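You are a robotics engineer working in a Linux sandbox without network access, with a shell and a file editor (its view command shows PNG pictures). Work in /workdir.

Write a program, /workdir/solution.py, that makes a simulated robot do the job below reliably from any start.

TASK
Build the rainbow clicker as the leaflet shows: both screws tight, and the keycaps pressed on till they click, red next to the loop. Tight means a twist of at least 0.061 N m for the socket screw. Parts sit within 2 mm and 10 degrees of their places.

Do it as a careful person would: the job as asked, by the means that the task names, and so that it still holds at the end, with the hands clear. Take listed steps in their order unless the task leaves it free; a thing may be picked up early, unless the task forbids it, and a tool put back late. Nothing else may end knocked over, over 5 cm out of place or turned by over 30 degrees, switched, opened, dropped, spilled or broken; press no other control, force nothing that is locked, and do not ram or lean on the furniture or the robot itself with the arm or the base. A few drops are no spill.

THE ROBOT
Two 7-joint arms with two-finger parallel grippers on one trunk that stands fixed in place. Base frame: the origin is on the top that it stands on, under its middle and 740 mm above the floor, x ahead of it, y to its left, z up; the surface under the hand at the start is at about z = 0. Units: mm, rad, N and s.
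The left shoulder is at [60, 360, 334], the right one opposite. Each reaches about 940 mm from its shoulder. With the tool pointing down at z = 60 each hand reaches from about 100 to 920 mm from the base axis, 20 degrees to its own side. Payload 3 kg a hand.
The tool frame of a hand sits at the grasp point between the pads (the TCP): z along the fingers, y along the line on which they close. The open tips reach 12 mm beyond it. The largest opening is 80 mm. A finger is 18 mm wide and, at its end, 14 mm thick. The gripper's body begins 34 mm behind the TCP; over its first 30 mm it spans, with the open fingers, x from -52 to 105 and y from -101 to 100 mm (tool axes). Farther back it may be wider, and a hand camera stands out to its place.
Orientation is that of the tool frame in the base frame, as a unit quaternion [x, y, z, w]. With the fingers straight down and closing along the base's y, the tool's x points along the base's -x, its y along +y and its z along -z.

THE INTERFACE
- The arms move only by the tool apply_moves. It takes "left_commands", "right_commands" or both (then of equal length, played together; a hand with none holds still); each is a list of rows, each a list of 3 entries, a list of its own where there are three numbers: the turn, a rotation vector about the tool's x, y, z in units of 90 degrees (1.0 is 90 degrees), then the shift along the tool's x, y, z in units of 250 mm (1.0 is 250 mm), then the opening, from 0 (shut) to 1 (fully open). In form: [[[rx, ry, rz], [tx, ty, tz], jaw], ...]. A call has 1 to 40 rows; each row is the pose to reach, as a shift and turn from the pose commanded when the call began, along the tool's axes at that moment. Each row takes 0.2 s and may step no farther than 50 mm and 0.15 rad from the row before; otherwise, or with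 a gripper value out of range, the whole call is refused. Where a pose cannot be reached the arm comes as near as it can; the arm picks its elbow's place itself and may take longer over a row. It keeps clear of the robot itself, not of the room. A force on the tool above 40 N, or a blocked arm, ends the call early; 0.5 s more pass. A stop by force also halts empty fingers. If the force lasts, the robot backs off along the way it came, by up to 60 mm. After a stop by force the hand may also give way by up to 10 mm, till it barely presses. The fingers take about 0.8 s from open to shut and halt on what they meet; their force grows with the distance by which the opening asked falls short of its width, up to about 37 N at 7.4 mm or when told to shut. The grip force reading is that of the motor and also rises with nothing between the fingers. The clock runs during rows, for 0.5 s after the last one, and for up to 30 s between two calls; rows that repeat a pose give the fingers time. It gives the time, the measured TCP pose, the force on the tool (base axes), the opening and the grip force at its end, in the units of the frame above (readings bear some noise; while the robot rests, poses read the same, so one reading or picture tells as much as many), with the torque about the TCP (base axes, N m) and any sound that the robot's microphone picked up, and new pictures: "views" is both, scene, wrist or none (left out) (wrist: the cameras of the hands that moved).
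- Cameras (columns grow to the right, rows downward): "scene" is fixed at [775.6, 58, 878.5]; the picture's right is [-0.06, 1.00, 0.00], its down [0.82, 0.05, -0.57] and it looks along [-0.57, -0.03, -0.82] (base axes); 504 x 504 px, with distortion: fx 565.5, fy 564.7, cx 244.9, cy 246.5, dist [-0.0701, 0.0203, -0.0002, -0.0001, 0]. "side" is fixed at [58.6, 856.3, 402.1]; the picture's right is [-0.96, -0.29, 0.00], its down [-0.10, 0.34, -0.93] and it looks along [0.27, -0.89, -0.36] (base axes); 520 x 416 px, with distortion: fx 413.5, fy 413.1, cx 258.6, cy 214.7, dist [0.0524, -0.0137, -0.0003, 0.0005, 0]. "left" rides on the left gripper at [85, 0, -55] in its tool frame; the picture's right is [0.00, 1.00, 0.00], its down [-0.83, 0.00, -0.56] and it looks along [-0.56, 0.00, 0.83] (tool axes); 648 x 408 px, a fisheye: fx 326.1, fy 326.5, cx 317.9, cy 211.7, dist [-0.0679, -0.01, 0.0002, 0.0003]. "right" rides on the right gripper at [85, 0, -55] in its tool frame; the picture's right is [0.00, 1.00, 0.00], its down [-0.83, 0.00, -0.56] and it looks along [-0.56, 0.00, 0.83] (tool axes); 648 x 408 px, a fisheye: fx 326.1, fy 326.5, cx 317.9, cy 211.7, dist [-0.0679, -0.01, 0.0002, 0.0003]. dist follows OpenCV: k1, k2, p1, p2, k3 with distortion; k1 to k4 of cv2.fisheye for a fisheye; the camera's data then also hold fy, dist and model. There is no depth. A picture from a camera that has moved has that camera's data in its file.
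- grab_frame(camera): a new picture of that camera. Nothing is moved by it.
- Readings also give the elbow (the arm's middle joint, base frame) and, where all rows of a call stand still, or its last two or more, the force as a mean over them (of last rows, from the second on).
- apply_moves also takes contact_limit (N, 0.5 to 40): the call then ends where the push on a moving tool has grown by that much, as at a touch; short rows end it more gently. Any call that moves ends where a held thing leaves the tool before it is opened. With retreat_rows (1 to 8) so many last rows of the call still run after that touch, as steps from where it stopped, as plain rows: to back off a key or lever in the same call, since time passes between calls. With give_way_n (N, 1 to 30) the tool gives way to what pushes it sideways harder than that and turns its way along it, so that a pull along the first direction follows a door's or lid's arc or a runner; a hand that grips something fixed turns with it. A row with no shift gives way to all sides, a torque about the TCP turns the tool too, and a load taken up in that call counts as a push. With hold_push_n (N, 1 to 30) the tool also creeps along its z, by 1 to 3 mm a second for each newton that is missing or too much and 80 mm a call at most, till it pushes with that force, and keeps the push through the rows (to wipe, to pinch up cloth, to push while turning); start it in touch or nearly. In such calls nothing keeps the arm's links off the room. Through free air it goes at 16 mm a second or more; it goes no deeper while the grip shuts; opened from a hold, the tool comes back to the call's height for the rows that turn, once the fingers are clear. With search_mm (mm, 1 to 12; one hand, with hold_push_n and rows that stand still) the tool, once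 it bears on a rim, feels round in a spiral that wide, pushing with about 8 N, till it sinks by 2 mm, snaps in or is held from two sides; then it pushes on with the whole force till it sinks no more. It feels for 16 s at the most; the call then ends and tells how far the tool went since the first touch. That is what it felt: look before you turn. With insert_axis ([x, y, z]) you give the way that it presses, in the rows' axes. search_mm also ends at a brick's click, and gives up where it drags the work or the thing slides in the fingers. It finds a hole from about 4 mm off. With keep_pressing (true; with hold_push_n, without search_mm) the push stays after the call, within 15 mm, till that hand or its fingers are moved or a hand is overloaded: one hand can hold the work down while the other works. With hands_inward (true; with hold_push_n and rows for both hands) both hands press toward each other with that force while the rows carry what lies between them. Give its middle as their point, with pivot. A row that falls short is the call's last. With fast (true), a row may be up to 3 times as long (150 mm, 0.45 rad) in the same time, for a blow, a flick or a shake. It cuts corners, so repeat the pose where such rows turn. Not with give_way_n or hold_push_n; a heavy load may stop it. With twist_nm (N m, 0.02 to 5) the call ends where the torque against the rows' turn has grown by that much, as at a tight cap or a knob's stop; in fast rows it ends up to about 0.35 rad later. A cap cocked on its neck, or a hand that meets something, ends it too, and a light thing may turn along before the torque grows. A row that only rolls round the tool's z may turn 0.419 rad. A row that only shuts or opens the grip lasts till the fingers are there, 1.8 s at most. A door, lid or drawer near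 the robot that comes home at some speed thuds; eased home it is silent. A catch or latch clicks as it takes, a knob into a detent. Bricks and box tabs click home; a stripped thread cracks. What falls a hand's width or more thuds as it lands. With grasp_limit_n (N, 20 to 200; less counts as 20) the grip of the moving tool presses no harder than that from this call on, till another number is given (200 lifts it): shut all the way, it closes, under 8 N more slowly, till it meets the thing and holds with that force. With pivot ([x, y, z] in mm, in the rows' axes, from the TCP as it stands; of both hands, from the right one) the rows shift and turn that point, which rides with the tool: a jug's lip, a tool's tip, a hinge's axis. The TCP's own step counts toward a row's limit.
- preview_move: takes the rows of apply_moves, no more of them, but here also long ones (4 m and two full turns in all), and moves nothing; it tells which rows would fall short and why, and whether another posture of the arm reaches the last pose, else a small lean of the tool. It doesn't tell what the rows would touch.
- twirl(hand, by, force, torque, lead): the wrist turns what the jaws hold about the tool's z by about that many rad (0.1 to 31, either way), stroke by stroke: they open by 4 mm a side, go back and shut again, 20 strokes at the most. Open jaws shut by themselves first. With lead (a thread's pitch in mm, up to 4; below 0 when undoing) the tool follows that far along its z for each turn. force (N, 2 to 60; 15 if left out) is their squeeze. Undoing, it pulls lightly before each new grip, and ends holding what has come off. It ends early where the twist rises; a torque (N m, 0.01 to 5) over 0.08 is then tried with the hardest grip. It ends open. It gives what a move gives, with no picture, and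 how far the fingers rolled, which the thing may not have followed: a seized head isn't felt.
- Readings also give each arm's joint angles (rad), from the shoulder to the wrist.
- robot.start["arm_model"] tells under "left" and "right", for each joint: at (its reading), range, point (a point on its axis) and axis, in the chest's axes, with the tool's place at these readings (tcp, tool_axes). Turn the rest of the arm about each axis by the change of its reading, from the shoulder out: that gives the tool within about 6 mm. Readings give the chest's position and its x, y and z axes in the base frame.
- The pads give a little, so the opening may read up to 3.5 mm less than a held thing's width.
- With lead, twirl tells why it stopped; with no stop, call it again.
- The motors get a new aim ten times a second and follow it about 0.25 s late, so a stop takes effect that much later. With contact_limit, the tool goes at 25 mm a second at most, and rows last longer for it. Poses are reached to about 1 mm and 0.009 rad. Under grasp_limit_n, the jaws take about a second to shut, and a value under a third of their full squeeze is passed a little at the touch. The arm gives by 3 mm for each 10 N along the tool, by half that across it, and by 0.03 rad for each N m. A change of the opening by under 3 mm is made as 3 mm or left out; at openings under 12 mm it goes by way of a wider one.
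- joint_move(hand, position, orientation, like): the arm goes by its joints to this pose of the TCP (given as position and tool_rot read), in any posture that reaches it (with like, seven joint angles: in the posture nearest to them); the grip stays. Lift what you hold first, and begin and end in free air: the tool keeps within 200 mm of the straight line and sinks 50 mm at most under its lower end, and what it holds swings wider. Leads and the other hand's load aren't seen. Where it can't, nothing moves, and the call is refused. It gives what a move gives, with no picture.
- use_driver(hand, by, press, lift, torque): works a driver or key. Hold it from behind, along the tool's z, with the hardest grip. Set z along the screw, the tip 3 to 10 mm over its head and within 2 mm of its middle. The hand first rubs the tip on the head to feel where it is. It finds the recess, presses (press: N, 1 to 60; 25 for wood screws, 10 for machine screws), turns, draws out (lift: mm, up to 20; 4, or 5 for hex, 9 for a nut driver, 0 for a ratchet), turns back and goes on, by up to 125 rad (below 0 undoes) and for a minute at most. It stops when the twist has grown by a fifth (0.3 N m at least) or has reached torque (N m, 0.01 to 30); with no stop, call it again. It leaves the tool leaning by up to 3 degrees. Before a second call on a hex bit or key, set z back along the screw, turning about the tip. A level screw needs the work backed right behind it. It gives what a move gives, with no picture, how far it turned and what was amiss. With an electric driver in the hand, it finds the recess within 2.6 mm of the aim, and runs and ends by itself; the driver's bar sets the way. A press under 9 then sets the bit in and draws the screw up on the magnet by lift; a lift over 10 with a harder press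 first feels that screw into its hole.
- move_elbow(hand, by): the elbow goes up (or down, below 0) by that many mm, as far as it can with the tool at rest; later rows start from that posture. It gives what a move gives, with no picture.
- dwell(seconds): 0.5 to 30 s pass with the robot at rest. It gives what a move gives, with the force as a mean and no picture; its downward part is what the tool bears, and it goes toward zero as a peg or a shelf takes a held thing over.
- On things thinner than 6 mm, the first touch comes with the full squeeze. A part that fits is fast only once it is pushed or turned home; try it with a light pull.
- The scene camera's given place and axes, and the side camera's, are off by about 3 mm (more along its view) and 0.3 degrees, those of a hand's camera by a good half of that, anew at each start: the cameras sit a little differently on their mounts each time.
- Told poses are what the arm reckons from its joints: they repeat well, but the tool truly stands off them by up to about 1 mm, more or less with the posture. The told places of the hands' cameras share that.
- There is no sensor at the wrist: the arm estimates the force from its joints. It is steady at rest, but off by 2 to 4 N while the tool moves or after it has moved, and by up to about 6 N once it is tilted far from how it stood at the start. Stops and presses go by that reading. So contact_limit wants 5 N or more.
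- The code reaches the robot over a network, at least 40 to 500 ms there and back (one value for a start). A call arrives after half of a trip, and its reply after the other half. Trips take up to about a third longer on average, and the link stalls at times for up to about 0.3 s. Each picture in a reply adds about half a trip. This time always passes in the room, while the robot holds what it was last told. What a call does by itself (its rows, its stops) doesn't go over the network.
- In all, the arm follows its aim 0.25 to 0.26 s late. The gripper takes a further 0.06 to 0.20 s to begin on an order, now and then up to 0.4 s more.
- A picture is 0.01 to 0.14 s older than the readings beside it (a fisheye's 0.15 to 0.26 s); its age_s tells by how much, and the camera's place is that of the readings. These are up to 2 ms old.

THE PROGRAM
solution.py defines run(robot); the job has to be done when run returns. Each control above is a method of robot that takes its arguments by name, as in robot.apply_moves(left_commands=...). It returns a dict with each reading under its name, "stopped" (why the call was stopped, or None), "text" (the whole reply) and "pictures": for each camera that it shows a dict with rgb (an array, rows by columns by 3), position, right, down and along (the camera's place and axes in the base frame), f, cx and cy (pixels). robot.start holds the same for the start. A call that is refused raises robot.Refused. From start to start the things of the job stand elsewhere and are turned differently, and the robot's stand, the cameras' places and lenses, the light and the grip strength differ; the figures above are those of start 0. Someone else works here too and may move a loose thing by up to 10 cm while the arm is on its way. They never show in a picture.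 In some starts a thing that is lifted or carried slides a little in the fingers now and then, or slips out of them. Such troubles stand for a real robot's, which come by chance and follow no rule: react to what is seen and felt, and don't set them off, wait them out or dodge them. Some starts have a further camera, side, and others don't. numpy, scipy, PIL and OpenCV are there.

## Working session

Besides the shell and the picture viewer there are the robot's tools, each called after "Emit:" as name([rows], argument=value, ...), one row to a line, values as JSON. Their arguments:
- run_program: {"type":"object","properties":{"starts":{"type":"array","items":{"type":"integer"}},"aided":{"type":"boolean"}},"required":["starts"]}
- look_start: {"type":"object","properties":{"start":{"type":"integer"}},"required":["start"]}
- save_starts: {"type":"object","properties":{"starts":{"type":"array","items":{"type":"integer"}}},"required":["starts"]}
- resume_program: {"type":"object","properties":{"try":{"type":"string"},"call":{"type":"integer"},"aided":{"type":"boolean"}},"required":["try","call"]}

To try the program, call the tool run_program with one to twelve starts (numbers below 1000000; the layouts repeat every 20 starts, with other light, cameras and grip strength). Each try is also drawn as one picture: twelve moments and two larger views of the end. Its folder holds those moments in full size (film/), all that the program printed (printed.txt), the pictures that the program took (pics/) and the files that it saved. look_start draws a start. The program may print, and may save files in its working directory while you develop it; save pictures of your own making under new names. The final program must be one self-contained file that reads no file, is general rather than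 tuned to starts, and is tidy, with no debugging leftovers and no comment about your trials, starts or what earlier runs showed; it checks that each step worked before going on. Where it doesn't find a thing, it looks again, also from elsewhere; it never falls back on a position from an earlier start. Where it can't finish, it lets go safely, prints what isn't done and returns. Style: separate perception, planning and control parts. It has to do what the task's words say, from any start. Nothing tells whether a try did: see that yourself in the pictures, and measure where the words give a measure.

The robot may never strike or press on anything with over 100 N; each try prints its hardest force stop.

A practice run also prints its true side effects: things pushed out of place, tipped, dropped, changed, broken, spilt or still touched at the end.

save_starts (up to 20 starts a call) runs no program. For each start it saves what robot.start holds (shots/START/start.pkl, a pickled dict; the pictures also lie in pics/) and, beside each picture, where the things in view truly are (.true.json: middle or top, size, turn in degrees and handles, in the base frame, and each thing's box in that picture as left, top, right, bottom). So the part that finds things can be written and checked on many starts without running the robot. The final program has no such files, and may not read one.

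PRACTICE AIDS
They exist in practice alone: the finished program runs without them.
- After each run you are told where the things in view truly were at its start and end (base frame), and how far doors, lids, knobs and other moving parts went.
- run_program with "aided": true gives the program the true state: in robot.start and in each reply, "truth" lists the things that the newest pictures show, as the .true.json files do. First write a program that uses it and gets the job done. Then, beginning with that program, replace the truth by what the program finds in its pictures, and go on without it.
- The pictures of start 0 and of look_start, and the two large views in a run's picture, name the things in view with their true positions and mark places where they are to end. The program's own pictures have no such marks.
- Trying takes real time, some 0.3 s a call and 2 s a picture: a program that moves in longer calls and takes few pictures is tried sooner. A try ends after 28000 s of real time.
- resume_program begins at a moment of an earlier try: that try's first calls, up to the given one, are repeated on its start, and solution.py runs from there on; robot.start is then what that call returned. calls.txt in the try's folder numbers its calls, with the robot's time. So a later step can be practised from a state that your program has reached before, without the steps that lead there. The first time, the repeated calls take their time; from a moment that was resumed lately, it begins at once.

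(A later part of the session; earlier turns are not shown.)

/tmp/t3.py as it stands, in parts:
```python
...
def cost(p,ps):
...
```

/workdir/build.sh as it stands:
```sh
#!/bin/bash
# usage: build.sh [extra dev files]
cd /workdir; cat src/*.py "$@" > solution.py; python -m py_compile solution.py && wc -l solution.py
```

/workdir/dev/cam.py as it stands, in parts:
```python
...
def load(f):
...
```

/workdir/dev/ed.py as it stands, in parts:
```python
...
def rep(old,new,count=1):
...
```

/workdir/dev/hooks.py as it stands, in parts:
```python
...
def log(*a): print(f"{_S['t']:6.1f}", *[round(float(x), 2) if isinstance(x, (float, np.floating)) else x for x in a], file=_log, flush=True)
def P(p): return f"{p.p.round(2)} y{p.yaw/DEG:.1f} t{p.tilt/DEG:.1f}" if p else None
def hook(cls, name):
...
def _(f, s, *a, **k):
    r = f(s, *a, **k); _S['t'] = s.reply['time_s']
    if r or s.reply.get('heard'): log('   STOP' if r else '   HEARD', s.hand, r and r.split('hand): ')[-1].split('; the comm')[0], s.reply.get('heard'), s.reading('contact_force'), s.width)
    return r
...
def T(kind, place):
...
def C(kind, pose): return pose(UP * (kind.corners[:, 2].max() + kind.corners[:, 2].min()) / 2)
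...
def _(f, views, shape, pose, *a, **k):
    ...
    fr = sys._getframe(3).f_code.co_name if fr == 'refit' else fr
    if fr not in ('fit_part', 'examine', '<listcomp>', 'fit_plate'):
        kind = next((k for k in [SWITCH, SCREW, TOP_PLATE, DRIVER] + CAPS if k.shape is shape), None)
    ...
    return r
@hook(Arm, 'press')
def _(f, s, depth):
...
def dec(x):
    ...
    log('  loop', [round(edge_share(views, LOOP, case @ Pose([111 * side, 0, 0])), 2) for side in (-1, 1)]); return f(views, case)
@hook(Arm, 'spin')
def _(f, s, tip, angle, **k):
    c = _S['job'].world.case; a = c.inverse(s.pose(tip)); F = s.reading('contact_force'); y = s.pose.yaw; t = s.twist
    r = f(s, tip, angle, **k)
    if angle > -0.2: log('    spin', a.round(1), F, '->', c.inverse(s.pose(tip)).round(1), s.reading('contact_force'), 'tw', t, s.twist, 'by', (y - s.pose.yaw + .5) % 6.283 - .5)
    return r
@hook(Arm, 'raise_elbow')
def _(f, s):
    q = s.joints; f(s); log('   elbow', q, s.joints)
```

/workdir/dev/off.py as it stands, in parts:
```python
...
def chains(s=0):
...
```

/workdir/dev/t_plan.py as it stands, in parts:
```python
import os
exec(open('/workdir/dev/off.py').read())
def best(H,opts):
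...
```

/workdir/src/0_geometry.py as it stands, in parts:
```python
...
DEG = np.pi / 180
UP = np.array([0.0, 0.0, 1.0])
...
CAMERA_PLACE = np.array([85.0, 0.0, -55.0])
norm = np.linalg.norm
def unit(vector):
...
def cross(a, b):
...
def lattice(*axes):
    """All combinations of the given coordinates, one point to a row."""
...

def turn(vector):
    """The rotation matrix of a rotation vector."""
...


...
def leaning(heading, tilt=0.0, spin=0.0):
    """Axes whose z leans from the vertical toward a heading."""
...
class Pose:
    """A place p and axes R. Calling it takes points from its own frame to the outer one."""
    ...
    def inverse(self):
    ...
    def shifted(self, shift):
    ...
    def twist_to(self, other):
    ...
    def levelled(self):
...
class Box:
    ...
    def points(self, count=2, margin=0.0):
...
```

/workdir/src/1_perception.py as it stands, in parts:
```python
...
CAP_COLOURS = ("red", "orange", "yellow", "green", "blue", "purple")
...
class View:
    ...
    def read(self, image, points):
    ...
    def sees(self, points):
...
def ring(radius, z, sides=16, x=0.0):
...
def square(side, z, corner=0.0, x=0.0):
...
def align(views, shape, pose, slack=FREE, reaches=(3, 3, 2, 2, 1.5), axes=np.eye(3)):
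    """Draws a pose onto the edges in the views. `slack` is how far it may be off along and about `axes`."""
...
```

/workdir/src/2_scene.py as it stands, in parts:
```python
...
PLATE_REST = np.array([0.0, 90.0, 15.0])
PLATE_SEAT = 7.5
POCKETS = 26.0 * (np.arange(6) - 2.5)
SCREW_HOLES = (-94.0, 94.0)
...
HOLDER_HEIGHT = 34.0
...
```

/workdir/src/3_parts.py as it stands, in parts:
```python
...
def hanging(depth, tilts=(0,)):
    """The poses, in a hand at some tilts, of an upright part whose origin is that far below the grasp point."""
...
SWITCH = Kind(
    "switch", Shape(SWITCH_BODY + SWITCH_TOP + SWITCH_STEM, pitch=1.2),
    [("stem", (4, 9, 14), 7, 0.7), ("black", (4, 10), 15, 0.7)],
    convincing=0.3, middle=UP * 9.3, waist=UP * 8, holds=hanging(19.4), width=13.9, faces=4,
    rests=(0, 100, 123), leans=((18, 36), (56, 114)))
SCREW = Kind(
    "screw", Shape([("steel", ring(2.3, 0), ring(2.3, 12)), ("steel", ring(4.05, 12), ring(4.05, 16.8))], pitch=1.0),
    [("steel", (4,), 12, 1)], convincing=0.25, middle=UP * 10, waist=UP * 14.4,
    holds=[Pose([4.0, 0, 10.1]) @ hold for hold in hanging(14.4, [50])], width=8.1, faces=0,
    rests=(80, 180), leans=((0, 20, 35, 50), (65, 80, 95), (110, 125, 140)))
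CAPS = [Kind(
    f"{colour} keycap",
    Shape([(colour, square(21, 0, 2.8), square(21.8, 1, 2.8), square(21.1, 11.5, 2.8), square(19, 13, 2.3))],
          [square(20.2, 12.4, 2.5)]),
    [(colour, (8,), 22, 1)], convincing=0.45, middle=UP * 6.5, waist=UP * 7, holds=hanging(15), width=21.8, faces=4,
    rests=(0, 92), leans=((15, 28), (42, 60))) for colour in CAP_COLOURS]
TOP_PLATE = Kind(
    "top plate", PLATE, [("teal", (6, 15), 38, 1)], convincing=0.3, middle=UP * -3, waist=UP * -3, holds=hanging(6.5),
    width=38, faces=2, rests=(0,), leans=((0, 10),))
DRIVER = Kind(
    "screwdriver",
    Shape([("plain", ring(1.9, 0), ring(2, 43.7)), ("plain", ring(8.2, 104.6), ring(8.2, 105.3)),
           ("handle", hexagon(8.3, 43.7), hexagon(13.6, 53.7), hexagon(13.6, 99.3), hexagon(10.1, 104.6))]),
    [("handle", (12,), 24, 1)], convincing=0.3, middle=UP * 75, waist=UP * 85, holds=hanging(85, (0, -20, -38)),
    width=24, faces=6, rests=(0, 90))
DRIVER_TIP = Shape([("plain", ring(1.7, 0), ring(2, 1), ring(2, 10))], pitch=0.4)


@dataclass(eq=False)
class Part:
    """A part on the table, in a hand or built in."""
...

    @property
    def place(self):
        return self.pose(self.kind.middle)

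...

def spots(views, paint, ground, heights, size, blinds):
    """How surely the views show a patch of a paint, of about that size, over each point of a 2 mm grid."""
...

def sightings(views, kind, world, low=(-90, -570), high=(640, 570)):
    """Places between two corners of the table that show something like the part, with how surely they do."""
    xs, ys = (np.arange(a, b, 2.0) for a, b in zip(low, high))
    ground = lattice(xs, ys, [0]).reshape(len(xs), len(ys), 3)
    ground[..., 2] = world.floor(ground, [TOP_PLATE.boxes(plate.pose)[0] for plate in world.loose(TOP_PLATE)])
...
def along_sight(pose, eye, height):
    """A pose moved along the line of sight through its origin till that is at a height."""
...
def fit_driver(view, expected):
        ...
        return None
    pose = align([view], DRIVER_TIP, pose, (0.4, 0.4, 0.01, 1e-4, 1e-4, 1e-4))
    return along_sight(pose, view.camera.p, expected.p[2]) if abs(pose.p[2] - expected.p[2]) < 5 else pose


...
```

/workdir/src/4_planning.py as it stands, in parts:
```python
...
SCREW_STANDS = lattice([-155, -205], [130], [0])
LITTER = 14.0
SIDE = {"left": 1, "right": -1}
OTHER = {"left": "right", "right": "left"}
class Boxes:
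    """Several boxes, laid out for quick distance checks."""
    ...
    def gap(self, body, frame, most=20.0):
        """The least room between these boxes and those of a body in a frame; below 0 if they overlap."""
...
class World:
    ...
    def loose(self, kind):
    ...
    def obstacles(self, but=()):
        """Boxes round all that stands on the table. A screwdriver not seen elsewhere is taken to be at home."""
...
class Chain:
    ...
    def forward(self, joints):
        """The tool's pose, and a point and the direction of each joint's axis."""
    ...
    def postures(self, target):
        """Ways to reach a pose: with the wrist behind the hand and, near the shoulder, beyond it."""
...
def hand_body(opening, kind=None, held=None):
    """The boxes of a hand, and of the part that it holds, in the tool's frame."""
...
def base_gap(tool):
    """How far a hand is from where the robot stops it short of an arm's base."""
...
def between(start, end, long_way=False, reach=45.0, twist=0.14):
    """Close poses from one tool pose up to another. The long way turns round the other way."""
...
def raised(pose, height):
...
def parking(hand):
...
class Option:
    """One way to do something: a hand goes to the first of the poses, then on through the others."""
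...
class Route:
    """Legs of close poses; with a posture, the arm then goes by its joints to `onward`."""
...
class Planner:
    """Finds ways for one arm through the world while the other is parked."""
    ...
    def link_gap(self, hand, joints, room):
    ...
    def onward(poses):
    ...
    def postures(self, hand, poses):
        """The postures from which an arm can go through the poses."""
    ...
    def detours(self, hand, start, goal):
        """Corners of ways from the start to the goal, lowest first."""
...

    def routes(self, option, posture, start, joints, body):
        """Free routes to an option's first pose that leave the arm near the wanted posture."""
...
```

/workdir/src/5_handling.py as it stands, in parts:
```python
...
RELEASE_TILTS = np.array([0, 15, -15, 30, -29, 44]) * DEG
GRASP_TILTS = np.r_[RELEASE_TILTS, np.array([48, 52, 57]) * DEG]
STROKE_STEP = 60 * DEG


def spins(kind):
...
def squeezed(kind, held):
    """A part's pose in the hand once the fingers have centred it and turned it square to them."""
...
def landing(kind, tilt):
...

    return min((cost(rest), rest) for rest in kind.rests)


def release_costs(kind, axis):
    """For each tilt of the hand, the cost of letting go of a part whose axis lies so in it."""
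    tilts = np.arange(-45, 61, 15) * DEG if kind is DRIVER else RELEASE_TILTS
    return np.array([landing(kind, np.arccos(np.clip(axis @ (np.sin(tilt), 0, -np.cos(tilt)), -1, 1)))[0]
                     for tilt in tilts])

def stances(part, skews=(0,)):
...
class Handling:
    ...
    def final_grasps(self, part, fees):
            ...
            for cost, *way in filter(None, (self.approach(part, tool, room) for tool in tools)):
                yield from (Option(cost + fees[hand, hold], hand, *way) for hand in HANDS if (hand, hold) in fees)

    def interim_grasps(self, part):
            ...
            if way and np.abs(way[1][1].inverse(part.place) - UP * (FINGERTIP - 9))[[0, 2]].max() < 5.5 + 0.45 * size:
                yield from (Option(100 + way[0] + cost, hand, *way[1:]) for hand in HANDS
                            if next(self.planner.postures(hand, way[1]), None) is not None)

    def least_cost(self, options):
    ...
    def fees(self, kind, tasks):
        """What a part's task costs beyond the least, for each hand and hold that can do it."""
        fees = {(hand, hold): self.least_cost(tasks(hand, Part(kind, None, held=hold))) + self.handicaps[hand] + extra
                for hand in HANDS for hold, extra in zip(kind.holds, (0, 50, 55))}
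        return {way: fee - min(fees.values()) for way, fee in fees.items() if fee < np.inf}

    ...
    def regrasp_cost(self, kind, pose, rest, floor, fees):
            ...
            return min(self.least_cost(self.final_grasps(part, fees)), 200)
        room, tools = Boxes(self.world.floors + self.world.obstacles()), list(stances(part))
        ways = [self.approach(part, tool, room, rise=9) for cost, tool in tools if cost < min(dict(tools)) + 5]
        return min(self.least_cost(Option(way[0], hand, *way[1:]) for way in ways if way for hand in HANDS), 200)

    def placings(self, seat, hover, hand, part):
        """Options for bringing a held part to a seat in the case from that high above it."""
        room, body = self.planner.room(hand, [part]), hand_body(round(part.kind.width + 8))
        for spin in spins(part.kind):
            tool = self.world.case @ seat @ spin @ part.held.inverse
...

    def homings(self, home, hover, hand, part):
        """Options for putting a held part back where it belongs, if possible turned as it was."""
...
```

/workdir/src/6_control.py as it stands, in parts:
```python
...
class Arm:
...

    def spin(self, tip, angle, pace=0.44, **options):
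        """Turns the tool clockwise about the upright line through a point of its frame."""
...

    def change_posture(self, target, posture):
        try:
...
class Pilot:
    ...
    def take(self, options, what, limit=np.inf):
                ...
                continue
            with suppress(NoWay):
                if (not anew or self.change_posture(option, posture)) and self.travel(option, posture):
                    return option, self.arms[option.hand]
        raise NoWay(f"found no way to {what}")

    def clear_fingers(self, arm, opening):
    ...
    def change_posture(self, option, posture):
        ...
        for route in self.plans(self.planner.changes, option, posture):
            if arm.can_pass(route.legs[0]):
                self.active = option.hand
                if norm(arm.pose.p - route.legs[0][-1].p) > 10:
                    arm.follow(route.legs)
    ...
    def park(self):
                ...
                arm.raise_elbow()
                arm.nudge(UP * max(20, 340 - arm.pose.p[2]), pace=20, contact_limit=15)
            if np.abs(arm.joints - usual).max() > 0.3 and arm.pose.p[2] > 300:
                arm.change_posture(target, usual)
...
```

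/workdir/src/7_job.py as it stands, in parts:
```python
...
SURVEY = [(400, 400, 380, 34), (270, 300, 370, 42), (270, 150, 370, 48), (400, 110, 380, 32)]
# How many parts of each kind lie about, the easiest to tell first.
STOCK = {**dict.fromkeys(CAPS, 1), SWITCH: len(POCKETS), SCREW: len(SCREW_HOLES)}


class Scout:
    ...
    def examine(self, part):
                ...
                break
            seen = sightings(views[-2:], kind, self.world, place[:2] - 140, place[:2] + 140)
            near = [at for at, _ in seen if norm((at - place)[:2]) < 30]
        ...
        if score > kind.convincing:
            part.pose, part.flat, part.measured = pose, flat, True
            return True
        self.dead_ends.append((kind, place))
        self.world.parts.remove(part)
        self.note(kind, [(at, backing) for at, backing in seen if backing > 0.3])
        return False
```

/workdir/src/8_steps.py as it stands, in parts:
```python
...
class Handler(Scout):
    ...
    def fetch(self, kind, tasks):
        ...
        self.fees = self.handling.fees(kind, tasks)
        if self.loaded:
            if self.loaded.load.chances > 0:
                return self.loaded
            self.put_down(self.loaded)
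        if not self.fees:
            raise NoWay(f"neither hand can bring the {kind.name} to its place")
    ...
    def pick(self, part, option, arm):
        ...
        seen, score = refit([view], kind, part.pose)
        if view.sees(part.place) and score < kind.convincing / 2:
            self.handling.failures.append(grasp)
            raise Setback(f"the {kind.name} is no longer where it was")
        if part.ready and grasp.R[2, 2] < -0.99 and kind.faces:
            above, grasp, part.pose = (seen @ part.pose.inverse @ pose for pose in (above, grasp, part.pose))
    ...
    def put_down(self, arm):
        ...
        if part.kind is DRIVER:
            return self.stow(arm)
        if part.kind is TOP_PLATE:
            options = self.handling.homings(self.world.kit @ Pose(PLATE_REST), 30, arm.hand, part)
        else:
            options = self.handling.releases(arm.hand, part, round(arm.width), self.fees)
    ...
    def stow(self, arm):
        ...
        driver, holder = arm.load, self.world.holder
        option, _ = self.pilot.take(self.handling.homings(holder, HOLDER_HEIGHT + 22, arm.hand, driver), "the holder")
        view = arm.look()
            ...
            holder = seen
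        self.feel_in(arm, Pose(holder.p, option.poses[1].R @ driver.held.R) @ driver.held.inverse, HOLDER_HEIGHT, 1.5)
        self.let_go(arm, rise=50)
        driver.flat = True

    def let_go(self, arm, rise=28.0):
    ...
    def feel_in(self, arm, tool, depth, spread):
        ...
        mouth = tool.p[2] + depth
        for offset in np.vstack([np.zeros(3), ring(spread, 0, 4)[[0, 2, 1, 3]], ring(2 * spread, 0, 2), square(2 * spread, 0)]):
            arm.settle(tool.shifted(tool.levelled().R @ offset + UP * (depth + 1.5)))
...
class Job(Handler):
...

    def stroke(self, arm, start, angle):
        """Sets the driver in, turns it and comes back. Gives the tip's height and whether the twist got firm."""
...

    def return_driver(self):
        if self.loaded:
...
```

View /workdir/pics/a.png

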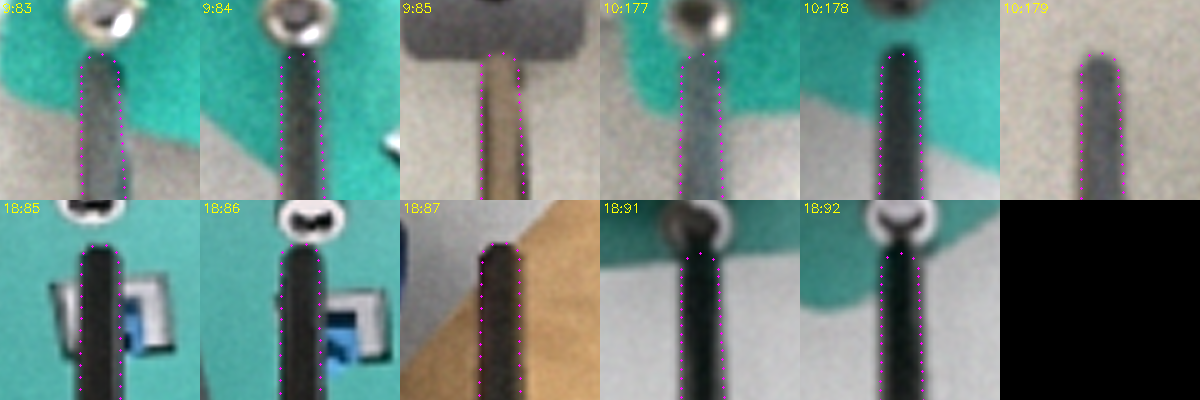

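```bash
cd /workdir && cp -r src /tmp/src_027 && python - <<'E'
import sys;sys.path.insert(0,'dev')
from ed import *
rep('''    pose = align([view], DRIVER_TIP, pose, (0.4, 0.4, 0.01, 1e-4, 1e-4, 1e-4))
    return along_sight(pose, view.camera.p, expected.p[2]) if abs(pose.p[2] - expected.p[2]) < 5 else pose
''','''    if norm(expected.twist_to(pose)[3:]) < 3.5 * DEG:
        pose = Pose(pose.p, expected.R)
    pose = align([view], DRIVER_TIP, pose, (1, 1, 0.01, 1e-4, 1e-4, 1e-4))
    return along_sight(pose, view.camera.p, expected.p[2]) if abs(pose.p[2] - expected.p[2]) < 8 else pose
''')
# holds
rep("holds=hanging(19.4), width=13.9, faces=4,\n    rests","holds=hanging(19.4) + hanging(20.6, (12, -12)),\n    width=13.9, faces=4, rests")
rep('''waist=UP * 7, holds=hanging(15), width=21.8, faces=4,
    rests=(0, 92), leans=((15, 28), (42, 60))) for colour in CAP_COLOURS]''','''waist=UP * 7,
    holds=hanging(15) + hanging(16, (12, -12)), width=21.8, faces=4,
    rests=(0, 92), leans=((15, 28), (42, 60))) for colour in CAP_COLOURS]''')
rep("if part.ready and grasp.R[2, 2] < -0.99 and kind.faces:","if part.ready and grasp.R[2, 2] < -0.97 and kind.faces and score > kind.convincing / 2:")
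rep("if view.sees(part.place) and score < kind.convincing / 2:","if view.sees(part.place) and score < 0:")
# sightings stay on the table
rep('''def sightings(views, kind, world, low=(-90, -570), high=(640, 570)):
    """Places between two corners of the table that show something like the part, with how surely they do."""
    xs, ys = (np.arange(a, b, 2.0) for a, b in zip(low, high))
''','''def sightings(views, kind, world, around=(0, 0), span=1000):
    """Places on the table, up to a span from a point, that show something like the part, with how surely they do."""
    xs, ys = (np.arange(max(low, at - span), min(high, at + span), 2.0) for at, (low, high) in zip(around, TABLE))
''')
rep("sightings(views[-2:], kind, self.world, place[:2] - 140, place[:2] + 140)","sightings(views[-2:], kind, self.world, place, 140)")
rep('''def spots(views, paint''','''TABLE = ((-90, 640), (-570, 570))


def spots(views, paint''')
rep('''            part.pose, part.flat, part.measured = pose, flat, True
''','''            part.backing = part.backing if part.measured else max(part.backing, 1.0)
            part.pose, part.flat, part.measured = pose, flat, True
''')
rep("[(at, backing) for at, backing in seen if backing > 0.3]","[(at, 0.8 * backing) for at, backing in seen if backing > 0.35]")
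# planner
span('''    def routes(self, option''',None,'''    def climbs(self, hand, pose):
        """Corners of ways up into the open air. Where a lift falls short, the arm swings up about its shoulder."""
        shoulder = self.chains[hand].points[1]
        lifts = [pose.shifted(UP * rise) for rise in (100, 50, 20, 0)] + [pose @ Pose(-UP * back) for back in (80, 160)]
        for height in (OPEN_AIR, OPEN_AIR + 120):
            yield [raised(pose, height)]
            for corners in ([lift] for lift in lifts if pose.p[2] < height):
                up = Pose(shoulder, turn(0.25 * unit(cross(corners[0].p - shoulder, UP)))) @ Pose(-shoulder)
                while corners[-1].p[2] < height and len(corners) < 8:
                    corners.append(up @ corners[-1])
                yield corners

    def trace(self, hand, stops, joints, body, room, long_way=False, posture=None):
        """The legs between some stops and the joints at the last, if the arm gets there freely and near a posture."""
        spans = [(a, b, long_way and index == max(0, len(stops) - 3))
                 for index, (a, b) in enumerate(zip(stops, stops[1:]))]
        path = [pose for span in spans for pose in between(*span, twist=0.3)]
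        track = self.track(hand, path, joints, room, min(0, self.link_gap(hand, joints, room)) - 3)
        if not track or (posture is not None and np.abs(track[-1] - posture)[3:].max() > 1.1):
            return None
        ends = [(end.p, room.gap(body, end) - 0.5) for end in (stops[0], stops[-1])]
        for pose in (pose for span in spans for pose in between(*span, reach=15)):
            if room.gap(body, pose, 10) < min(10, *(gap + 0.1 * norm(pose.p - end) for end, gap in ends)):
                return None
        return [between(*span) for span in spans], track[-1]

    def routes(self, option, posture, start, joints, body):
        """Free routes to an option's first pose, from which the arm can go on through the others."""
        hand, goal = option.hand, option.poses[0]
        room = self.room(hand, litter=LITTER)
        falls = ((corners[::-1], False) for corners in self.climbs(hand, goal) if norm(corners[-1].p - start.p) < 10)
        for corners, long_way in [*falls, *itertools.product(self.detours(hand, start, goal), (False, True))]:
            way = self.trace(hand, [start, *corners, goal], joints, body, room, long_way, posture)
            if way and self.track(hand, self.onward(option.poses), way[1], self.room(hand), -3):
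                yield Route(way[0])

    def changes(self, option, posture, start, joints, body):
        """Routes that rise into the open air and take up the posture above the option's first pose."""
        hand = option.hand
        room = self.room(hand, litter=LITTER)

        def ascents(pose, joints):
            ways = (self.trace(hand, [pose, *corners], joints, body, room) for corners in self.climbs(hand, pose))
            return itertools.islice(filter(None, ways), 3)

        for fall, above in ascents(option.poses[0], posture):
            for rise, risen in ascents(start, joints):
                if all(room.gap(body, self.chains[hand].forward(step)[0]) > 5 and self.link_gap(hand, step, room) > -10
                       for step in np.linspace(risen, above, 25)):
                    yield Route(rise, fall[-1][-1], above)


''')
rep("LITTER = 14.0\n","LITTER, OPEN_AIR = 14.0, 300.0\n")
rep('''                if norm(arm.pose.p - route.legs[0][-1].p) > 10:''','''                if norm(arm.pose.p - route.legs[-1][-1].p) > 10:''')
rep("if arm.can_pass(route.legs[0]):","if arm.can_pass(sum(route.legs, [])):")
rep('''                arm.nudge(UP * max(20, 340 - arm.pose.p[2]), pace=20, contact_limit=15)
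            if np.abs(arm.joints - usual).max() > 0.3 and arm.pose.p[2] > 300:''','''                arm.nudge(UP * max(20, OPEN_AIR + 40 - arm.pose.p[2]), pace=20, contact_limit=15)
            if np.abs(arm.joints - usual).max() > 0.3 and arm.pose.p[2] > OPEN_AIR - 80:''')
# handling
rep('''    return min((cost(rest), rest) for rest in kind.rests)
''','''    return min((cost(rest), rest) for rest in kind.rests if rest or kind is not DRIVER)
''')
rep('''    tilts = np.arange(-45, 61, 15) * DEG if kind is DRIVER else RELEASE_TILTS
''','')
rep("                     for tilt in tilts])","                     for tilt in RELEASE_TILTS])")
rep('''                yield from (Option(cost + fees[hand, hold], hand, *way) for hand in HANDS if (hand, hold) in fees)''','''                yield from (Option(cost + fees[hand, hold] - min(fees.values()), hand, *way)
                            for hand in HANDS if (hand, hold) in fees)''')
rep('''"""What a part's task costs beyond the least, for each hand and hold that can do it."""''','''"""What a part's task costs, for each hand and hold that can do it."""''')
rep("return {way: fee - min(fees.values()) for way, fee in fees.items() if fee < np.inf}","return {way: fee for way, fee in fees.items() if fee < np.inf}")
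rep('''                yield from (Option(100 + way[0] + cost, hand, *way[1:]) for hand in HANDS
                            if next(self.planner.postures(hand, way[1]), None) is not None)
''','''                taken = Part(part.kind, None, held=squeezed(part.kind, way[1][1].inverse @ part.pose))
                for hand in (hand for hand in HANDS if next(self.planner.postures(hand, way[1]), None) is not None):
                    fee = self.least_cost(self.stowings(hand, taken)) % 100 if part.kind is DRIVER else 0
                    if fee < np.inf:
                        yield Option(100 + way[0] + cost + fee, hand, *way[1:])
''')
rep('''        room, tools = Boxes(self.world.floors + self.world.obstacles()), list(stances(part))
        ways = [self.approach(part, tool, room, rise=9) for cost, tool in tools if cost < min(dict(tools)) + 5]
        return min(self.least_cost(Option(way[0], hand, *way[1:]) for way in ways if way for hand in HANDS), 200)
''','''        room, tools = Boxes(self.world.floors + self.world.obstacles()), list(stances(part))
        least = min(cost for cost, _ in tools)
        ways = [(cost - least, self.approach(part, tool, room, rise=9)) for cost, tool in tools if cost < least + 35]
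        options = [Option(extra + way[0], hand, *way[1:]) for extra, way in ways if way for hand in HANDS]
        return min(self.least_cost(options) - min([option.cost for option in options], default=0), 200)
''')
rep('''        room, body = self.planner.room(hand, [part]), hand_body(round(part.kind.width + 8))
''','''        small = [other for kind in STOCK for other in self.world.loose(kind)]
        room, body = self.planner.room(hand, [part, *small]), hand_body(round(part.kind.width + 8))
''')
rep('''# How many parts of each kind lie about, the easiest to tell first.
STOCK = {**dict.fromkeys(CAPS, 1), SWITCH: len(POCKETS), SCREW: len(SCREW_HOLES)}
''','')
rep('''pitch=0.4)
''','''pitch=0.4)
# How many small parts of each kind lie about, the easiest to tell first.
STOCK = {**dict.fromkeys(CAPS, 1), SWITCH: len(POCKETS), SCREW: len(SCREW_HOLES)}
''')
span('''    def homings(self''',None,'''    def homings(self, hand, part, fuss=100):
        """Options for putting the held plate or screwdriver back. It costs `fuss` more if not turned as it was."""
        home, hover = self.world.kit @ Pose(PLATE_REST), 30
        if part.kind is DRIVER:
            home, hover = self.world.holder, HOLDER_HEIGHT + 26
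        for option in self.placings(self.world.case.inverse @ home, hover, hand, part):
            option.cost += fuss * (norm(home.twist_to(option.poses[1] @ part.held)[3:]) > 0.1)
            yield option

    def strokes(self, socket, hand, driver):
        """Options for turning a screw: down into its socket, then round clockwise as far as the wrist allows."""
        room, body, tip = self.planner.room(hand), hand_body(round(DRIVER.width)), self.world.case(socket)
        for yaw, steps in lattice(np.arange(0, 360, 15) * DEG, [4, 3, 2, 1]):
            angles = np.linspace(0, stroke_angle(steps), int(steps) + 1)
            poses = [Pose(tip, leaning(yaw - angle)) @ driver.held.inverse for angle in angles]
            if all(base_gap(pose) > 2 and room.gap(body, pose) > 15 for pose in self.planner.onward(poses)):
                yield Option(130 / steps + self.doubt(poses[0]), hand, [poses[0].shifted(UP * 26)] + poses)


''')
rep("self.least_cost(self.stowings(hand, taken)) % 100 if","self.least_cost(self.homings(hand, taken, 0)) if")
rep('''STROKE_STEP = 60 * DEG

''','''

def stroke_angle(sixths):
    """The turn that takes a screw on by so many sixths of a turn, with the play of the key in its socket."""
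    return (60 * sixths + 9) * DEG

''')
# control
span('''    def spin(self, tip''','''    def change_posture(self, target''','''    def spin(self, tip, angles, rises=0.0, **options):
        """Turns the tool clockwise about the upright line through a point of its frame, a row to each angle."""
        down = -UP @ self.pose.R
        steps = [Pose(tip - down * rise, turn(down * angle)) @ Pose(-tip) for angle, rise in np.broadcast(angles, rises)]
        stopped = self.play(steps, fast=True, **options)
        if stopped and "torque" not in stopped:
            raise Setback(f"the {self.hand} arm was stopped: {stopped}")
        return bool(stopped)

    def turned_from(self, pose):
        """How far the tool is turned clockwise from a pose, as seen from above."""
        return (pose.yaw - self.pose.yaw + 0.5) % (2 * np.pi) - 0.5

''')
span('''    @property
    def twist(self):''','''    @property
    def lowest''','')
rep('''def turn(vector):''','''def strides(start, end, longest):
    """Evenly spaced values after a start, up to an end."""
    return np.linspace(start, end, int(abs(end - start) / longest) + 2)[1:]


def turn(vector):''')
# job
rep('''        if self.loaded:
            if self.loaded.load.chances > 0:
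                return self.loaded
            self.put_down(self.loaded)
''','''        arm = self.loaded
        if arm:
            fee = self.handling.least_cost(tasks(arm.hand, arm.load))
            if arm.load.chances > 0 and fee < min(self.fees.values(), default=np.inf) + 50:
                return arm
            self.put_down(arm)
''')
rep('''            return self.stow(arm)
        if part.kind is TOP_PLATE:
            options = self.handling.homings(self.world.kit @ Pose(PLATE_REST), 30, arm.hand, part)
''','''            with suppress(NoWay):
                return self.stow(arm)
        if part.kind is TOP_PLATE:
            options = self.handling.homings(arm.hand, part)
''')
rep('''self.pilot.take(self.handling.homings(holder, HOLDER_HEIGHT + 22, arm.hand, driver), "the holder")''','''self.pilot.take(self.handling.homings(arm.hand, driver), "reach the holder")''')
rep('''        self.feel_in(arm, Pose(holder.p, option.poses[1].R @ driver.held.R) @ driver.held.inverse, HOLDER_HEIGHT, 1.5)
        self.let_go(arm, rise=50)
        driver.flat = True
''','''        home = Pose(holder.p, option.poses[1].R @ driver.held.R)
        self.feel_in(arm, home.shifted(UP * 10) @ driver.held.inverse, depth=HOLDER_HEIGHT - 6, spread=1.5)
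        arm.press(12)
        self.let_go(arm, rise=50)
        driver.pose, driver.flat = home, True
''')
span('''    def stroke(self, arm''','''    def return_driver''','''    def feel_tip(self, arm, tool, spot):
        """Sets the driver's tip down on a spot of the plate, to learn how far from the camera it is."""
        driver = arm.load
        arm.settle(tool.shifted(spot + UP * 9 - tool(driver.held.p)), tolerance=2)
        for _ in range(3):
            height = arm.pose.p[2]
            arm.press(6.5)
            if height - arm.pose.p[2] < 5:
                break
        driver.held = arm.pose.inverse @ along_sight(arm.pose @ driver.held, arm.pose(CAMERA_PLACE), spot[2])
        arm.nudge(UP * 16)

    def stroke(self, arm, start, angle):
        """Sets the driver in, turns it and comes back. Gives the tip's height and whether the screw stood firm."""
        tip = arm.load.held.p
        arm.settle(start, tolerance=0.8)
        arm.nudge(-UP * 7, pace=2.5)
        firm = (arm.spin(tip, strides(0, angle, 0.28), twist_nm=FIRM_TWIST)
                and arm.spin(tip, strides(0, 0.5, 0.1), twist_nm=FIRM_TWIST))
        height = self.world.case.inverse(arm.pose(tip))[2]
        # A key that is wedged in its socket lifts the work with it; a wiggle lets that drop.
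        back = [0, 0] + firm * [-0.06, -0.12, -0.18, -0.09, 0, 0.06, 0.12, 0]
        back += list(strides(0, -arm.turned_from(start), 0.42))
        arm.spin(tip, back, rises=np.minimum(3.5 * np.arange(1, len(back) + 1), 7))
        return height, firm

    def tighten(self, x):
        """Turns a screw till it is down and has stood firm against two strokes."""
        tasks = partial(self.handling.strokes, [x, 0, DRIVEN_TIP])
        screw, = [part for part in self.world.parts if part.kind is SCREW and part.seat.p[0] == x]
        arm = self.fetch(DRIVER, tasks)
        poses = self.aim(arm, tasks)
        sixths, socket = len(poses) - 1, poses[0] @ arm.load.held
        self.feel_tip(arm, poses[0], self.world.case([x - 11 * np.sign(x), 0, PLATE_SEAT]))
        tool = socket @ arm.load.held.inverse
        arm.move(tool.shifted(UP * 14))
        lowest, firm = [DRIVEN_TIP + LOOSE_SCREW - TIGHT_SCREW], 0
        while firm < 2:
            height, stood = self.stroke(arm, tool.shifted(UP * (lowest[-1] + 5 - DRIVEN_TIP)), stroke_angle(sixths))
            lowest.append(np.clip(height, DRIVEN_TIP, lowest[-1]))
            firm += stood and height < DRIVEN_TIP + 2.5
            if firm < 2 and len(lowest) > 24 // sixths and lowest[-24 // sixths] - lowest[-1] < 0.3:
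                self.handling.failures.append(tool)
                raise Setback("the screw does not turn")
        screw.seat = Pose([x, 0, TIGHT_SCREW])
        arm.load.chances = 2
        arm.nudge(UP * 20)

''')
rep('''        for offset in np.vstack([np.zeros(3), ring(spread, 0, 4)[[0, 2, 1, 3]], ring(2 * spread, 0, 2), square(2 * spread, 0)]):''','''        for offset in spread * np.vstack([np.zeros(3), ring(1, 0, 4)[[0, 2, 1, 3]], ring(2, 0, 2), square(2, 0)]):''')
E
python - <<'E'
s=open('/workdir/dev/hooks.py').read()
a=s.index("@hook(Arm, 'spin')");b=s.index("@hook(Arm, 'raise_elbow')")
s=s[:a]+'''@hook(Arm, 'spin')
def _(f, s, tip, angles, **k):
    c = _S['job'].world.case; a = c.inverse(s.pose(tip)); F = s.reading('contact_force'); y = s.pose; t = s.reading('torque')[2]
    r = f(s, tip, angles, **k)
    if 'twist_nm' in k: log('    spin', a.round(1), F[2], '->', c.inverse(s.pose(tip)).round(1), s.reading('contact_force').round(), 'tw', t, s.reading('torque')[2], 'by', s.turned_from(y), 'STOP' * r)
    return r
@hook(Job, 'feel_tip')
def _(f, s, arm, *a):
    h = arm.load.held; f(s, arm, *a); log('    tip', h.p, '->', arm.load.held.p)
'''+s[b:]
s=s.replace("if r or s.reply.get('heard'):","if (r and 'torque' not in r) or s.reply.get('heard'):")
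s=s.replace("'<listcomp>', 'fit_plate')","'<listcomp>', 'fit_plate', 'fit_driver')")
s=s.replace("@hook(Arm, 'press')","""@hook(None, 'fit_driver')
def _(f, v, e):
    r = f(v, e); log('    fit_driver', f'v{v.n}', r and ((r.p - e.p) @ v.tool.levelled().R, (e.twist_to(r)[3:] / DEG).round(1), T(DRIVER, C(DRIVER, r)))); return r
@hook(Arm, 'press')""")
s=s.replace("> 420:","> 520:")
open('/workdir/dev/hooks.py','w').write(s)
E
./build.sh dev/hooks.py; cat > /tmp/t6.py <<'E'
exec(open('/workdir/dev/off.py').read())
import os
print(chains(0)['left'].points[:3])
bad=n=0;t0=time.time()
for d in sorted(glob.glob('/workdir/runs/027_start*')):
    if not os.path.exists(d+'/s2.pkl'): continue
    s=int(d.split('start')[1]);w=dec(pickle.load(open(d+'/s2.pkl','rb'))['world']);pl=Planner(chains(s),w)
    for f in sorted(glob.glob(d+'/v*.pkl'))[8:110]:
        x=pickle.load(open(f,'rb'));h=x['hand'];o=Option(0,h,[parking(h)]);q=next(pl.postures(h,o.poses));st=Pose(x['p'],x['R']);b=hand_body(round(x['width']))
        r=next(pl.changes(o,q,st,x['q'],b),None);n+=1
        if not r:
            r=next(pl.routes(o,q,st,x['q'],b),None);bad+=not r
            print(s,f[-7:-4],h,P(st),x['q'].round(1),'route' if r else 'NONE',base_gap(st).round(1),pl.link_gap(h,x['q'],pl.room(h,litter=LITTER)).round())
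print(bad,n,time.time()-t0)
E
python /tmp/t6.py
```

```text
2459 solution.py
[[ 59.96 360.02 333.9 ]
 [ 59.96 360.02 333.9 ]
 [ 77.96 358.03 649.4 ]]
0 032 right [205. 394.  41.] y-5 t151 [ 1.   1.3  0.6  0.9 -0.1  1.2 -1.8] route 19.8 40.0
0 033 right [ 310. -295.   65.] y-150 t180 [-0.4  0.3  0.8  2.7  2.3 -0.3 -2.4] NONE 65.0 81.0
0 034 right [ 330. -280.  108.] y-30 t165 [ 1.3  0.1 -0.6  2.7  2.5 -0.3  1.8] NONE 66.4 111.0
0 035 right [ 313. -346.   43.] y-150 t180 [-0.6  0.4  0.9  2.8  1.8 -0.3 -2.1] NONE 69.6 64.0
0 037 right [ 285. -185.   72.] y90 t180 [ 0.2  0.3  0.6  2.6  2.6 -0.4 -0.3] NONE 76.5 99.0
0 038 right [ 285. -185.   72.] y90 t180 [-0.   0.4  0.9  2.6  2.3 -0.4  0. ] NONE 76.7 99.0
0 039 right [ 266. -210.   72.] y-0 t180 [ 0.2  0.3  0.6  2.7  2.6 -0.3  1.3] NONE 66.0 117.0
0 040 right [ 265. -210.   72.] y0 t180 [-0.1  0.3  0.9  2.7  2.4 -0.3  1.6] NONE 65.9 114.0
0 042 right [ 268. -175.   72.] y30 t180 [ 0.1  0.3  0.8  2.6  2.4 -0.4  1.1] NONE 122.3 114.0
0 044 right [ 296. -182.   72.] y120 t180 [-0.1  0.4  0.9  2.6  2.3 -0.4 -0.5] NONE 64.8 91.0
0 045 right [ 290. -214.   71.] y30 t180 [ 0.1  0.3  0.6  2.6  2.6 -0.3  0.6] NONE 118.9 97.0
0 046 right [ 268. -176.   72.] y30 t180 [ 0.   0.4  0.9  2.6  2.3 -0.4  1.1] NONE 121.4 114.0
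0 048 right [ 296. -182.   71.] y120 t180 [-0.1  0.4  0.9  2.6  2.3 -0.4 -0.5] NONE 65.2 90.0
0 049 right [ 290. -214.   72.] y30 t180 [ 0.1  0.3  0.6  2.6  2.6 -0.3  0.7] NONE 118.4 97.0
0 050 right [ 268. -175.   72.] y30 t180 [ 0.   0.4  0.9  2.6  2.3 -0.4  1.1] NONE 122.0 113.0
0 053 right [ 296. -182.   71.] y120 t180 [-0.1  0.4  0.9  2.6  2.3 -0.4 -0.5] NONE 64.8 91.0
0 054 right [ 291. -213.   72.] y30 t180 [ 0.1  0.3  0.6  2.6  2.7 -0.3  0.6] NONE 119.8 96.0
0 055 right [ 268. -175.   72.] y30 t180 [ 0.   0.4  0.9  2.6  2.3 -0.4  1.1] NONE 122.0 114.0
0 057 right [ 296. -182.   72.] y120 t180 [-0.1  0.4  0.9  2.6  2.3 -0.4 -0.5] NONE 64.5 91.0
0 058 right [ 291. -214.   72.] y30 t180 [ 0.1  0.3  0.6  2.6  2.6 -0.3  0.6] NONE 119.4 96.0
0 059 right [ 268. -175.   72.] y30 t180 [ 0.   0.4  0.9  2.6  2.3 -0.4  1.1] NONE 121.6 114.0
0 061 right [ 296. -182.   72.] y120 t180 [-0.1  0.4  0.9  2.6  2.3 -0.4 -0.5] NONE 65.0 91.0
0 062 right [ 290. -214.   72.] y30 t180 [ 0.1  0.3  0.6  2.6  2.6 -0.3  0.7] NONE 118.4 97.0
0 063 right [ 267. -175.   72.] y30 t180 [ 0.   0.4  0.9  2.6  2.3 -0.4  1.1] NONE 121.3 115.0
0 065 right [ 296. -182.   72.] y120 t180 [-0.1  0.4  0.9  2.6  2.3 -0.4 -0.5] NONE 64.7 92.0
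0 066 right [ 290. -214.   71.] y30 t180 [ 0.1  0.3  0.6  2.6  2.6 -0.3  0.6] NONE 118.8 96.0
0 067 right [ 268. -175.   71.] y30 t180 [ 0.   0.4  0.9  2.6  2.4 -0.4  1.1] NONE 122.3 113.0
0 069 right [ 296. -182.   72.] y120 t180 [-0.1  0.4  0.9  2.6  2.3 -0.4 -0.5] NONE 65.3 91.0
0 070 right [ 290. -213.   72.] y30 t180 [ 0.1  0.3  0.6  2.6  2.6 -0.3  0.7] NONE 118.5 97.0
0 071 right [ 267. -175.   72.] y30 t180 [ 0.   0.4  0.9  2.6  2.3 -0.4  1.1] NONE 121.0 114.0
0 073 right [ 296. -182.   72.] y120 t180 [-0.1  0.4  0.9  2.6  2.3 -0.4 -0.5] NONE 65.4 91.0
0 074 right [ 290. -214.   72.] y30 t180 [ 0.1  0.3  0.6  2.6  2.6 -0.3  0.7] NONE 118.2 97.0
0 075 right [ 268. -175.   72.] y30 t180 [ 0.   0.4  0.9  2.6  2.4 -0.4  1.1] NONE 121.9 114.0
0 077 right [ 296. -182.   72.] y120 t180 [-0.1  0.4  0.9  2.6  2.3 -0.4 -0.5] NONE 64.9 91.0
0 078 right [ 290. -214.   72.] y30 t180 [ 0.1  0.3  0.6  2.6  2.6 -0.3  0.7] NONE 119.0 97.0
0 079 right [ 285. -166.   52.] y30 t180 [ 0.4  0.4  0.5  2.5  2.6 -0.3  0.9] NONE 141.3 89.0
0 080 right [ 269. -175.   72.] y30 t180 [ 0.3  0.3  0.6  2.6  2.6 -0.4  0.8] NONE 122.8 113.0
0 082 right [ 295. -182.   72.] y120 t180 [-0.   0.4  0.8  2.6  2.4 -0.4 -0.6] NONE 64.9 92.0
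0 084 right [ 305. -165.   72.] y180 t180 [ 0.   0.4  0.8  2.5  2.4 -0.4 -1.6] NONE 119.3 85.0
0 085 right [ 305. -164.   72.] y-180 t180 [ 0.2  0.4  0.7  2.5  2.5 -0.4 -1.8] NONE 119.7 85.0
0 086 right [ 251. -119.   65.] y0 t165 [ 1.7  0.3 -0.5  2.6  2.6 -0.2  1.7] NONE 87.4 119.0
0 087 right [ 251. -119.   65.] y0 t165 [ 1.7  0.3 -0.4  2.6  2.4 -0.2  2.1] NONE 87.1 102.0
0 089 right [ 285. -145.   72.] y-90 t180 [ 0.1  0.4  0.9  2.5  2.3 -0.5 -3. ] NONE 108.3 104.0
0 090 right [ 285. -145.   72.] y-90 t180 [ 0.2  0.4  0.7  2.5  2.5 -0.4 -3.3] NONE 107.8 104.0
0 091 right [ 285. -145.   72.] y-90 t180 [ 0.2  0.4  0.7  2.5  2.5 -0.4 -3.3] NONE 108.5 104.0
0 092 right [ 285. -145.   72.] y-90 t180 [ 0.2  0.4  0.7  2.5  2.5 -0.4 -3.3] NONE 108.0 104.0
0 093 right [ 285. -144.   71.] y-90 t180 [ 0.2  0.4  0.7  2.5  2.5 -0.4 -3.2] NONE 109.0 104.0
0 094 right [ 286. -146.   71.] y-90 t180 [ 0.2  0.4  0.7  2.5  2.5 -0.4 -3.2] NONE 108.6 104.0
0 095 right [ 286. -145.   72.] y-90 t180 [ 0.2  0.4  0.7  2.5  2.5 -0.4 -3.2] NONE 108.6 103.0
1 021 right [250.  52.  61.] y87 t180 [ 0.8  0.3  0.3  2.5 -0.3  0.3 -3.3] route 172.5 108.0
1 022 right [251.  53.  61.] y88 t180 [ 0.8  0.3  0.3  2.5 -0.3  0.3 -3.3] route 172.7 108.0
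1 025 right [312. 118.  48.] y99 t180 [ 0.7  0.5  0.3  2.2 -0.4  0.5 -3.5] route 156.7 102.0
1 026 right [249.  28.  62.] y87 t180 [ 0.7  0.3  0.4  2.6 -0.4  0.3 -3.3] NONE 194.6 111.0
1 027 right [250.  28.  60.] y87 t180 [ 0.6  0.3  0.4  2.6 -0.4  0.3 -3.3] NONE 195.2 109.0
1 076 right [245. -78.  61.] y-93 t180 [-1.1 -0.2  2.3  2.8  0.9  0.2 -1.1] NONE 154.2 84.0
1 081 right [203. -10.  59.] y87 t180 [ 0.7  0.2  0.4  2.8 -0.4  0.2 -3.2] NONE 208.6 99.0
1 082 right [293. -14.  60.] y87 t180 [ 0.5  0.3  0.4  2.6 -0.4  0.3 -3.4] route 231.3 122.0
1 083 right [247. -13.  60.] y87 t179 [ 0.6  0.2  0.4  2.7 -0.4  0.2 -3.3] NONE 216.1 113.0
10 028 right [199.   5.  60.] y120 t180 [ 1.8  0.2 -0.5  2.7  0.5  0.2  1.9] NONE 181.3 97.0
10 038 left [395.  11.  65.] y30 t180 [-0.2  0.6  0.9  2.4 -0.9  0.6 -1.2] route 255.4 110.0
10 040 left [243.  70.  58.] y94 t180 [ 0.   0.2  0.8  2.8 -0.8  0.2  0.1] NONE 158.7 87.0
10 041 left [243.  70.  57.] y94 t180 [ 0.   0.2  0.8  2.8 -0.8  0.2  0.1] NONE 159.5 88.0
13 019 right [ 346. -172.   70.] y60 t165 [-0.2  0.2  0.8  2.7 -0.5  0.6 -3.2] route 179.5 110.0
13 020 right [ 388. -192.   49.] y92 t180 [ 0.7  0.2 -0.1  2.8  0.2  0.1  1.9] route 147.8 94.0
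13 021 right [ 244. -122.   61.] y90 t179 [ 0.   0.1  0.7  3.  -0.7  0.1 -3.3] NONE 108.7 52.0
13 022 right [ 244. -121.   60.] y91 t180 [-0.   0.1  0.8  3.  -0.7  0.1 -3.3] NONE 108.5 53.0
13 024 right [254.  78.  60.] y90 t180 [ 0.5  0.4  0.6  2.4 -0.6  0.4 -3.1] route 152.9 100.0
18 014 left [249. -91. 121.] y-100 t170 [-0.1  0.5  1.1  2.5 -0.9  0.4 -3.2] NONE 151.7 151.0
18 024 left [193. -54.  61.] y-83 t180 [ 0.6  0.3  0.6  2.6 -0.6  0.3 -2.9] NONE 150.4 95.0
18 025 left [193. -56.  60.] y-84 t179 [ 0.6  0.4  0.6  2.6 -0.6  0.4 -2.9] NONE 148.3 96.0
18 030 left [217. -47.  66.] y-90 t180 [ 0.6  0.3  0.5  2.6 -0.5  0.3 -3.1] NONE 164.4 115.0
18 033 left [220.  -6.  47.] y-137 t180 [ 1.5  0.3 -0.3  2.7  0.4  0.2  1.6] NONE 173.8 104.0
18 046 right [ 371. -189.   46.] y44 t180 [ 0.1  0.2  0.3  2.8 -0.5  0.1 -3. ] route 191.6 83.0
18 067 left [314.  79.  63.] y-60 t165 [-0.1  0.4  0.9  2.6 -0.6  0.7 -2.9] route 235.1 113.0
18 078 right [349.  45.  60.] y-180 t180 [ 1.8  0.6 -0.8  2.3  0.8  0.5  0.4] NONE 221.4 98.0
18 079 right [331.  -7.  36.] y-92 t150 [-0.2  0.8  1.   2.7  0.4 -0.4 -1.4] NONE 226.2 83.0
18 085 right [191. -24. 129.] y90 t160 [ 0.4  0.   0.8  2.6 -0.2  0.8 -3.3] route 201.9 126.0
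18 090 left [ 362. -335.  135.] y159 t179 [ 0.7  1.   0.7  1.2 -0.7  1.1  1.1] route 116.6 61.0
18 093 left [ 363. -338.  139.] y157 t178 [ 0.8  1.   0.6  1.2 -0.6  1.1  1. ] route 117.2 57.0
18 094 left [ 363. -338.  140.] y157 t177 [ 0.8  1.   0.6  1.2 -0.6  1.1  1. ] route 117.4 57.0
18 095 left [ 362. -338.  140.] y157 t178 [ 0.8  1.   0.6  1.2 -0.6  1.1  1. ] route 116.7 57.0
18 096 left [ 364. -338.  137.] y157 t177 [ 1.2  0.9  0.   1.3 -0.   1.   0.8] route 119.0 61.0
9 021 right [255.  87.  63.] y89 t180 [ 0.4  0.5  0.7  2.4 -0.7  0.5 -3. ] route 144.2 109.0
9 022 right [254.  88.  63.] y90 t180 [ 0.4  0.5  0.7  2.4 -0.7  0.5 -3. ] route 144.1 109.0
9 034 left [255. 140.  72.] y-90 t165 [ 0.5  0.   0.3  2.9 -0.4  0.5 -3.5] NONE 111.9 68.0
9 050 right [ 390. -138.   49.] y60 t180 [ 0.3  0.3  0.2  2.7 -0.3  0.2 -3.4] NONE 218.8 40.0
9 051 right [252. -42.  62.] y89 t180 [ 0.5  0.2  0.5  2.8 -0.4  0.2 -3.4] NONE 188.4 97.0
9 052 right [252. -43.  61.] y89 t180 [ 0.5  0.2  0.4  2.8 -0.4  0.2 -3.4] NONE 185.8 96.0
9 055 right [344.  22.  45.] y89 t180 [ 0.4  0.4  0.4  2.4 -0.5  0.4 -3.4] route 243.0 105.0
9 056 right [209.  23.  60.] y89 t180 [ 0.6  0.3  0.5  2.6 -0.5  0.3 -3.1] NONE 181.1 106.0
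9 057 right [299.  22.  60.] y89 t180 [ 0.5  0.4  0.5  2.5 -0.5  0.3 -3.3] route 221.0 121.0
9 058 right [253.  23.  62.] y89 t179 [ 0.5  0.3  0.5  2.6 -0.5  0.3 -3.2] NONE 203.0 120.0
9 073 left [419. 166.  40.] y63 t165 [ 1.4  0.5 -0.7  2.6  0.2  0.2 -1.5] route 178.2 97.0
71 562 19.325351238250732
```

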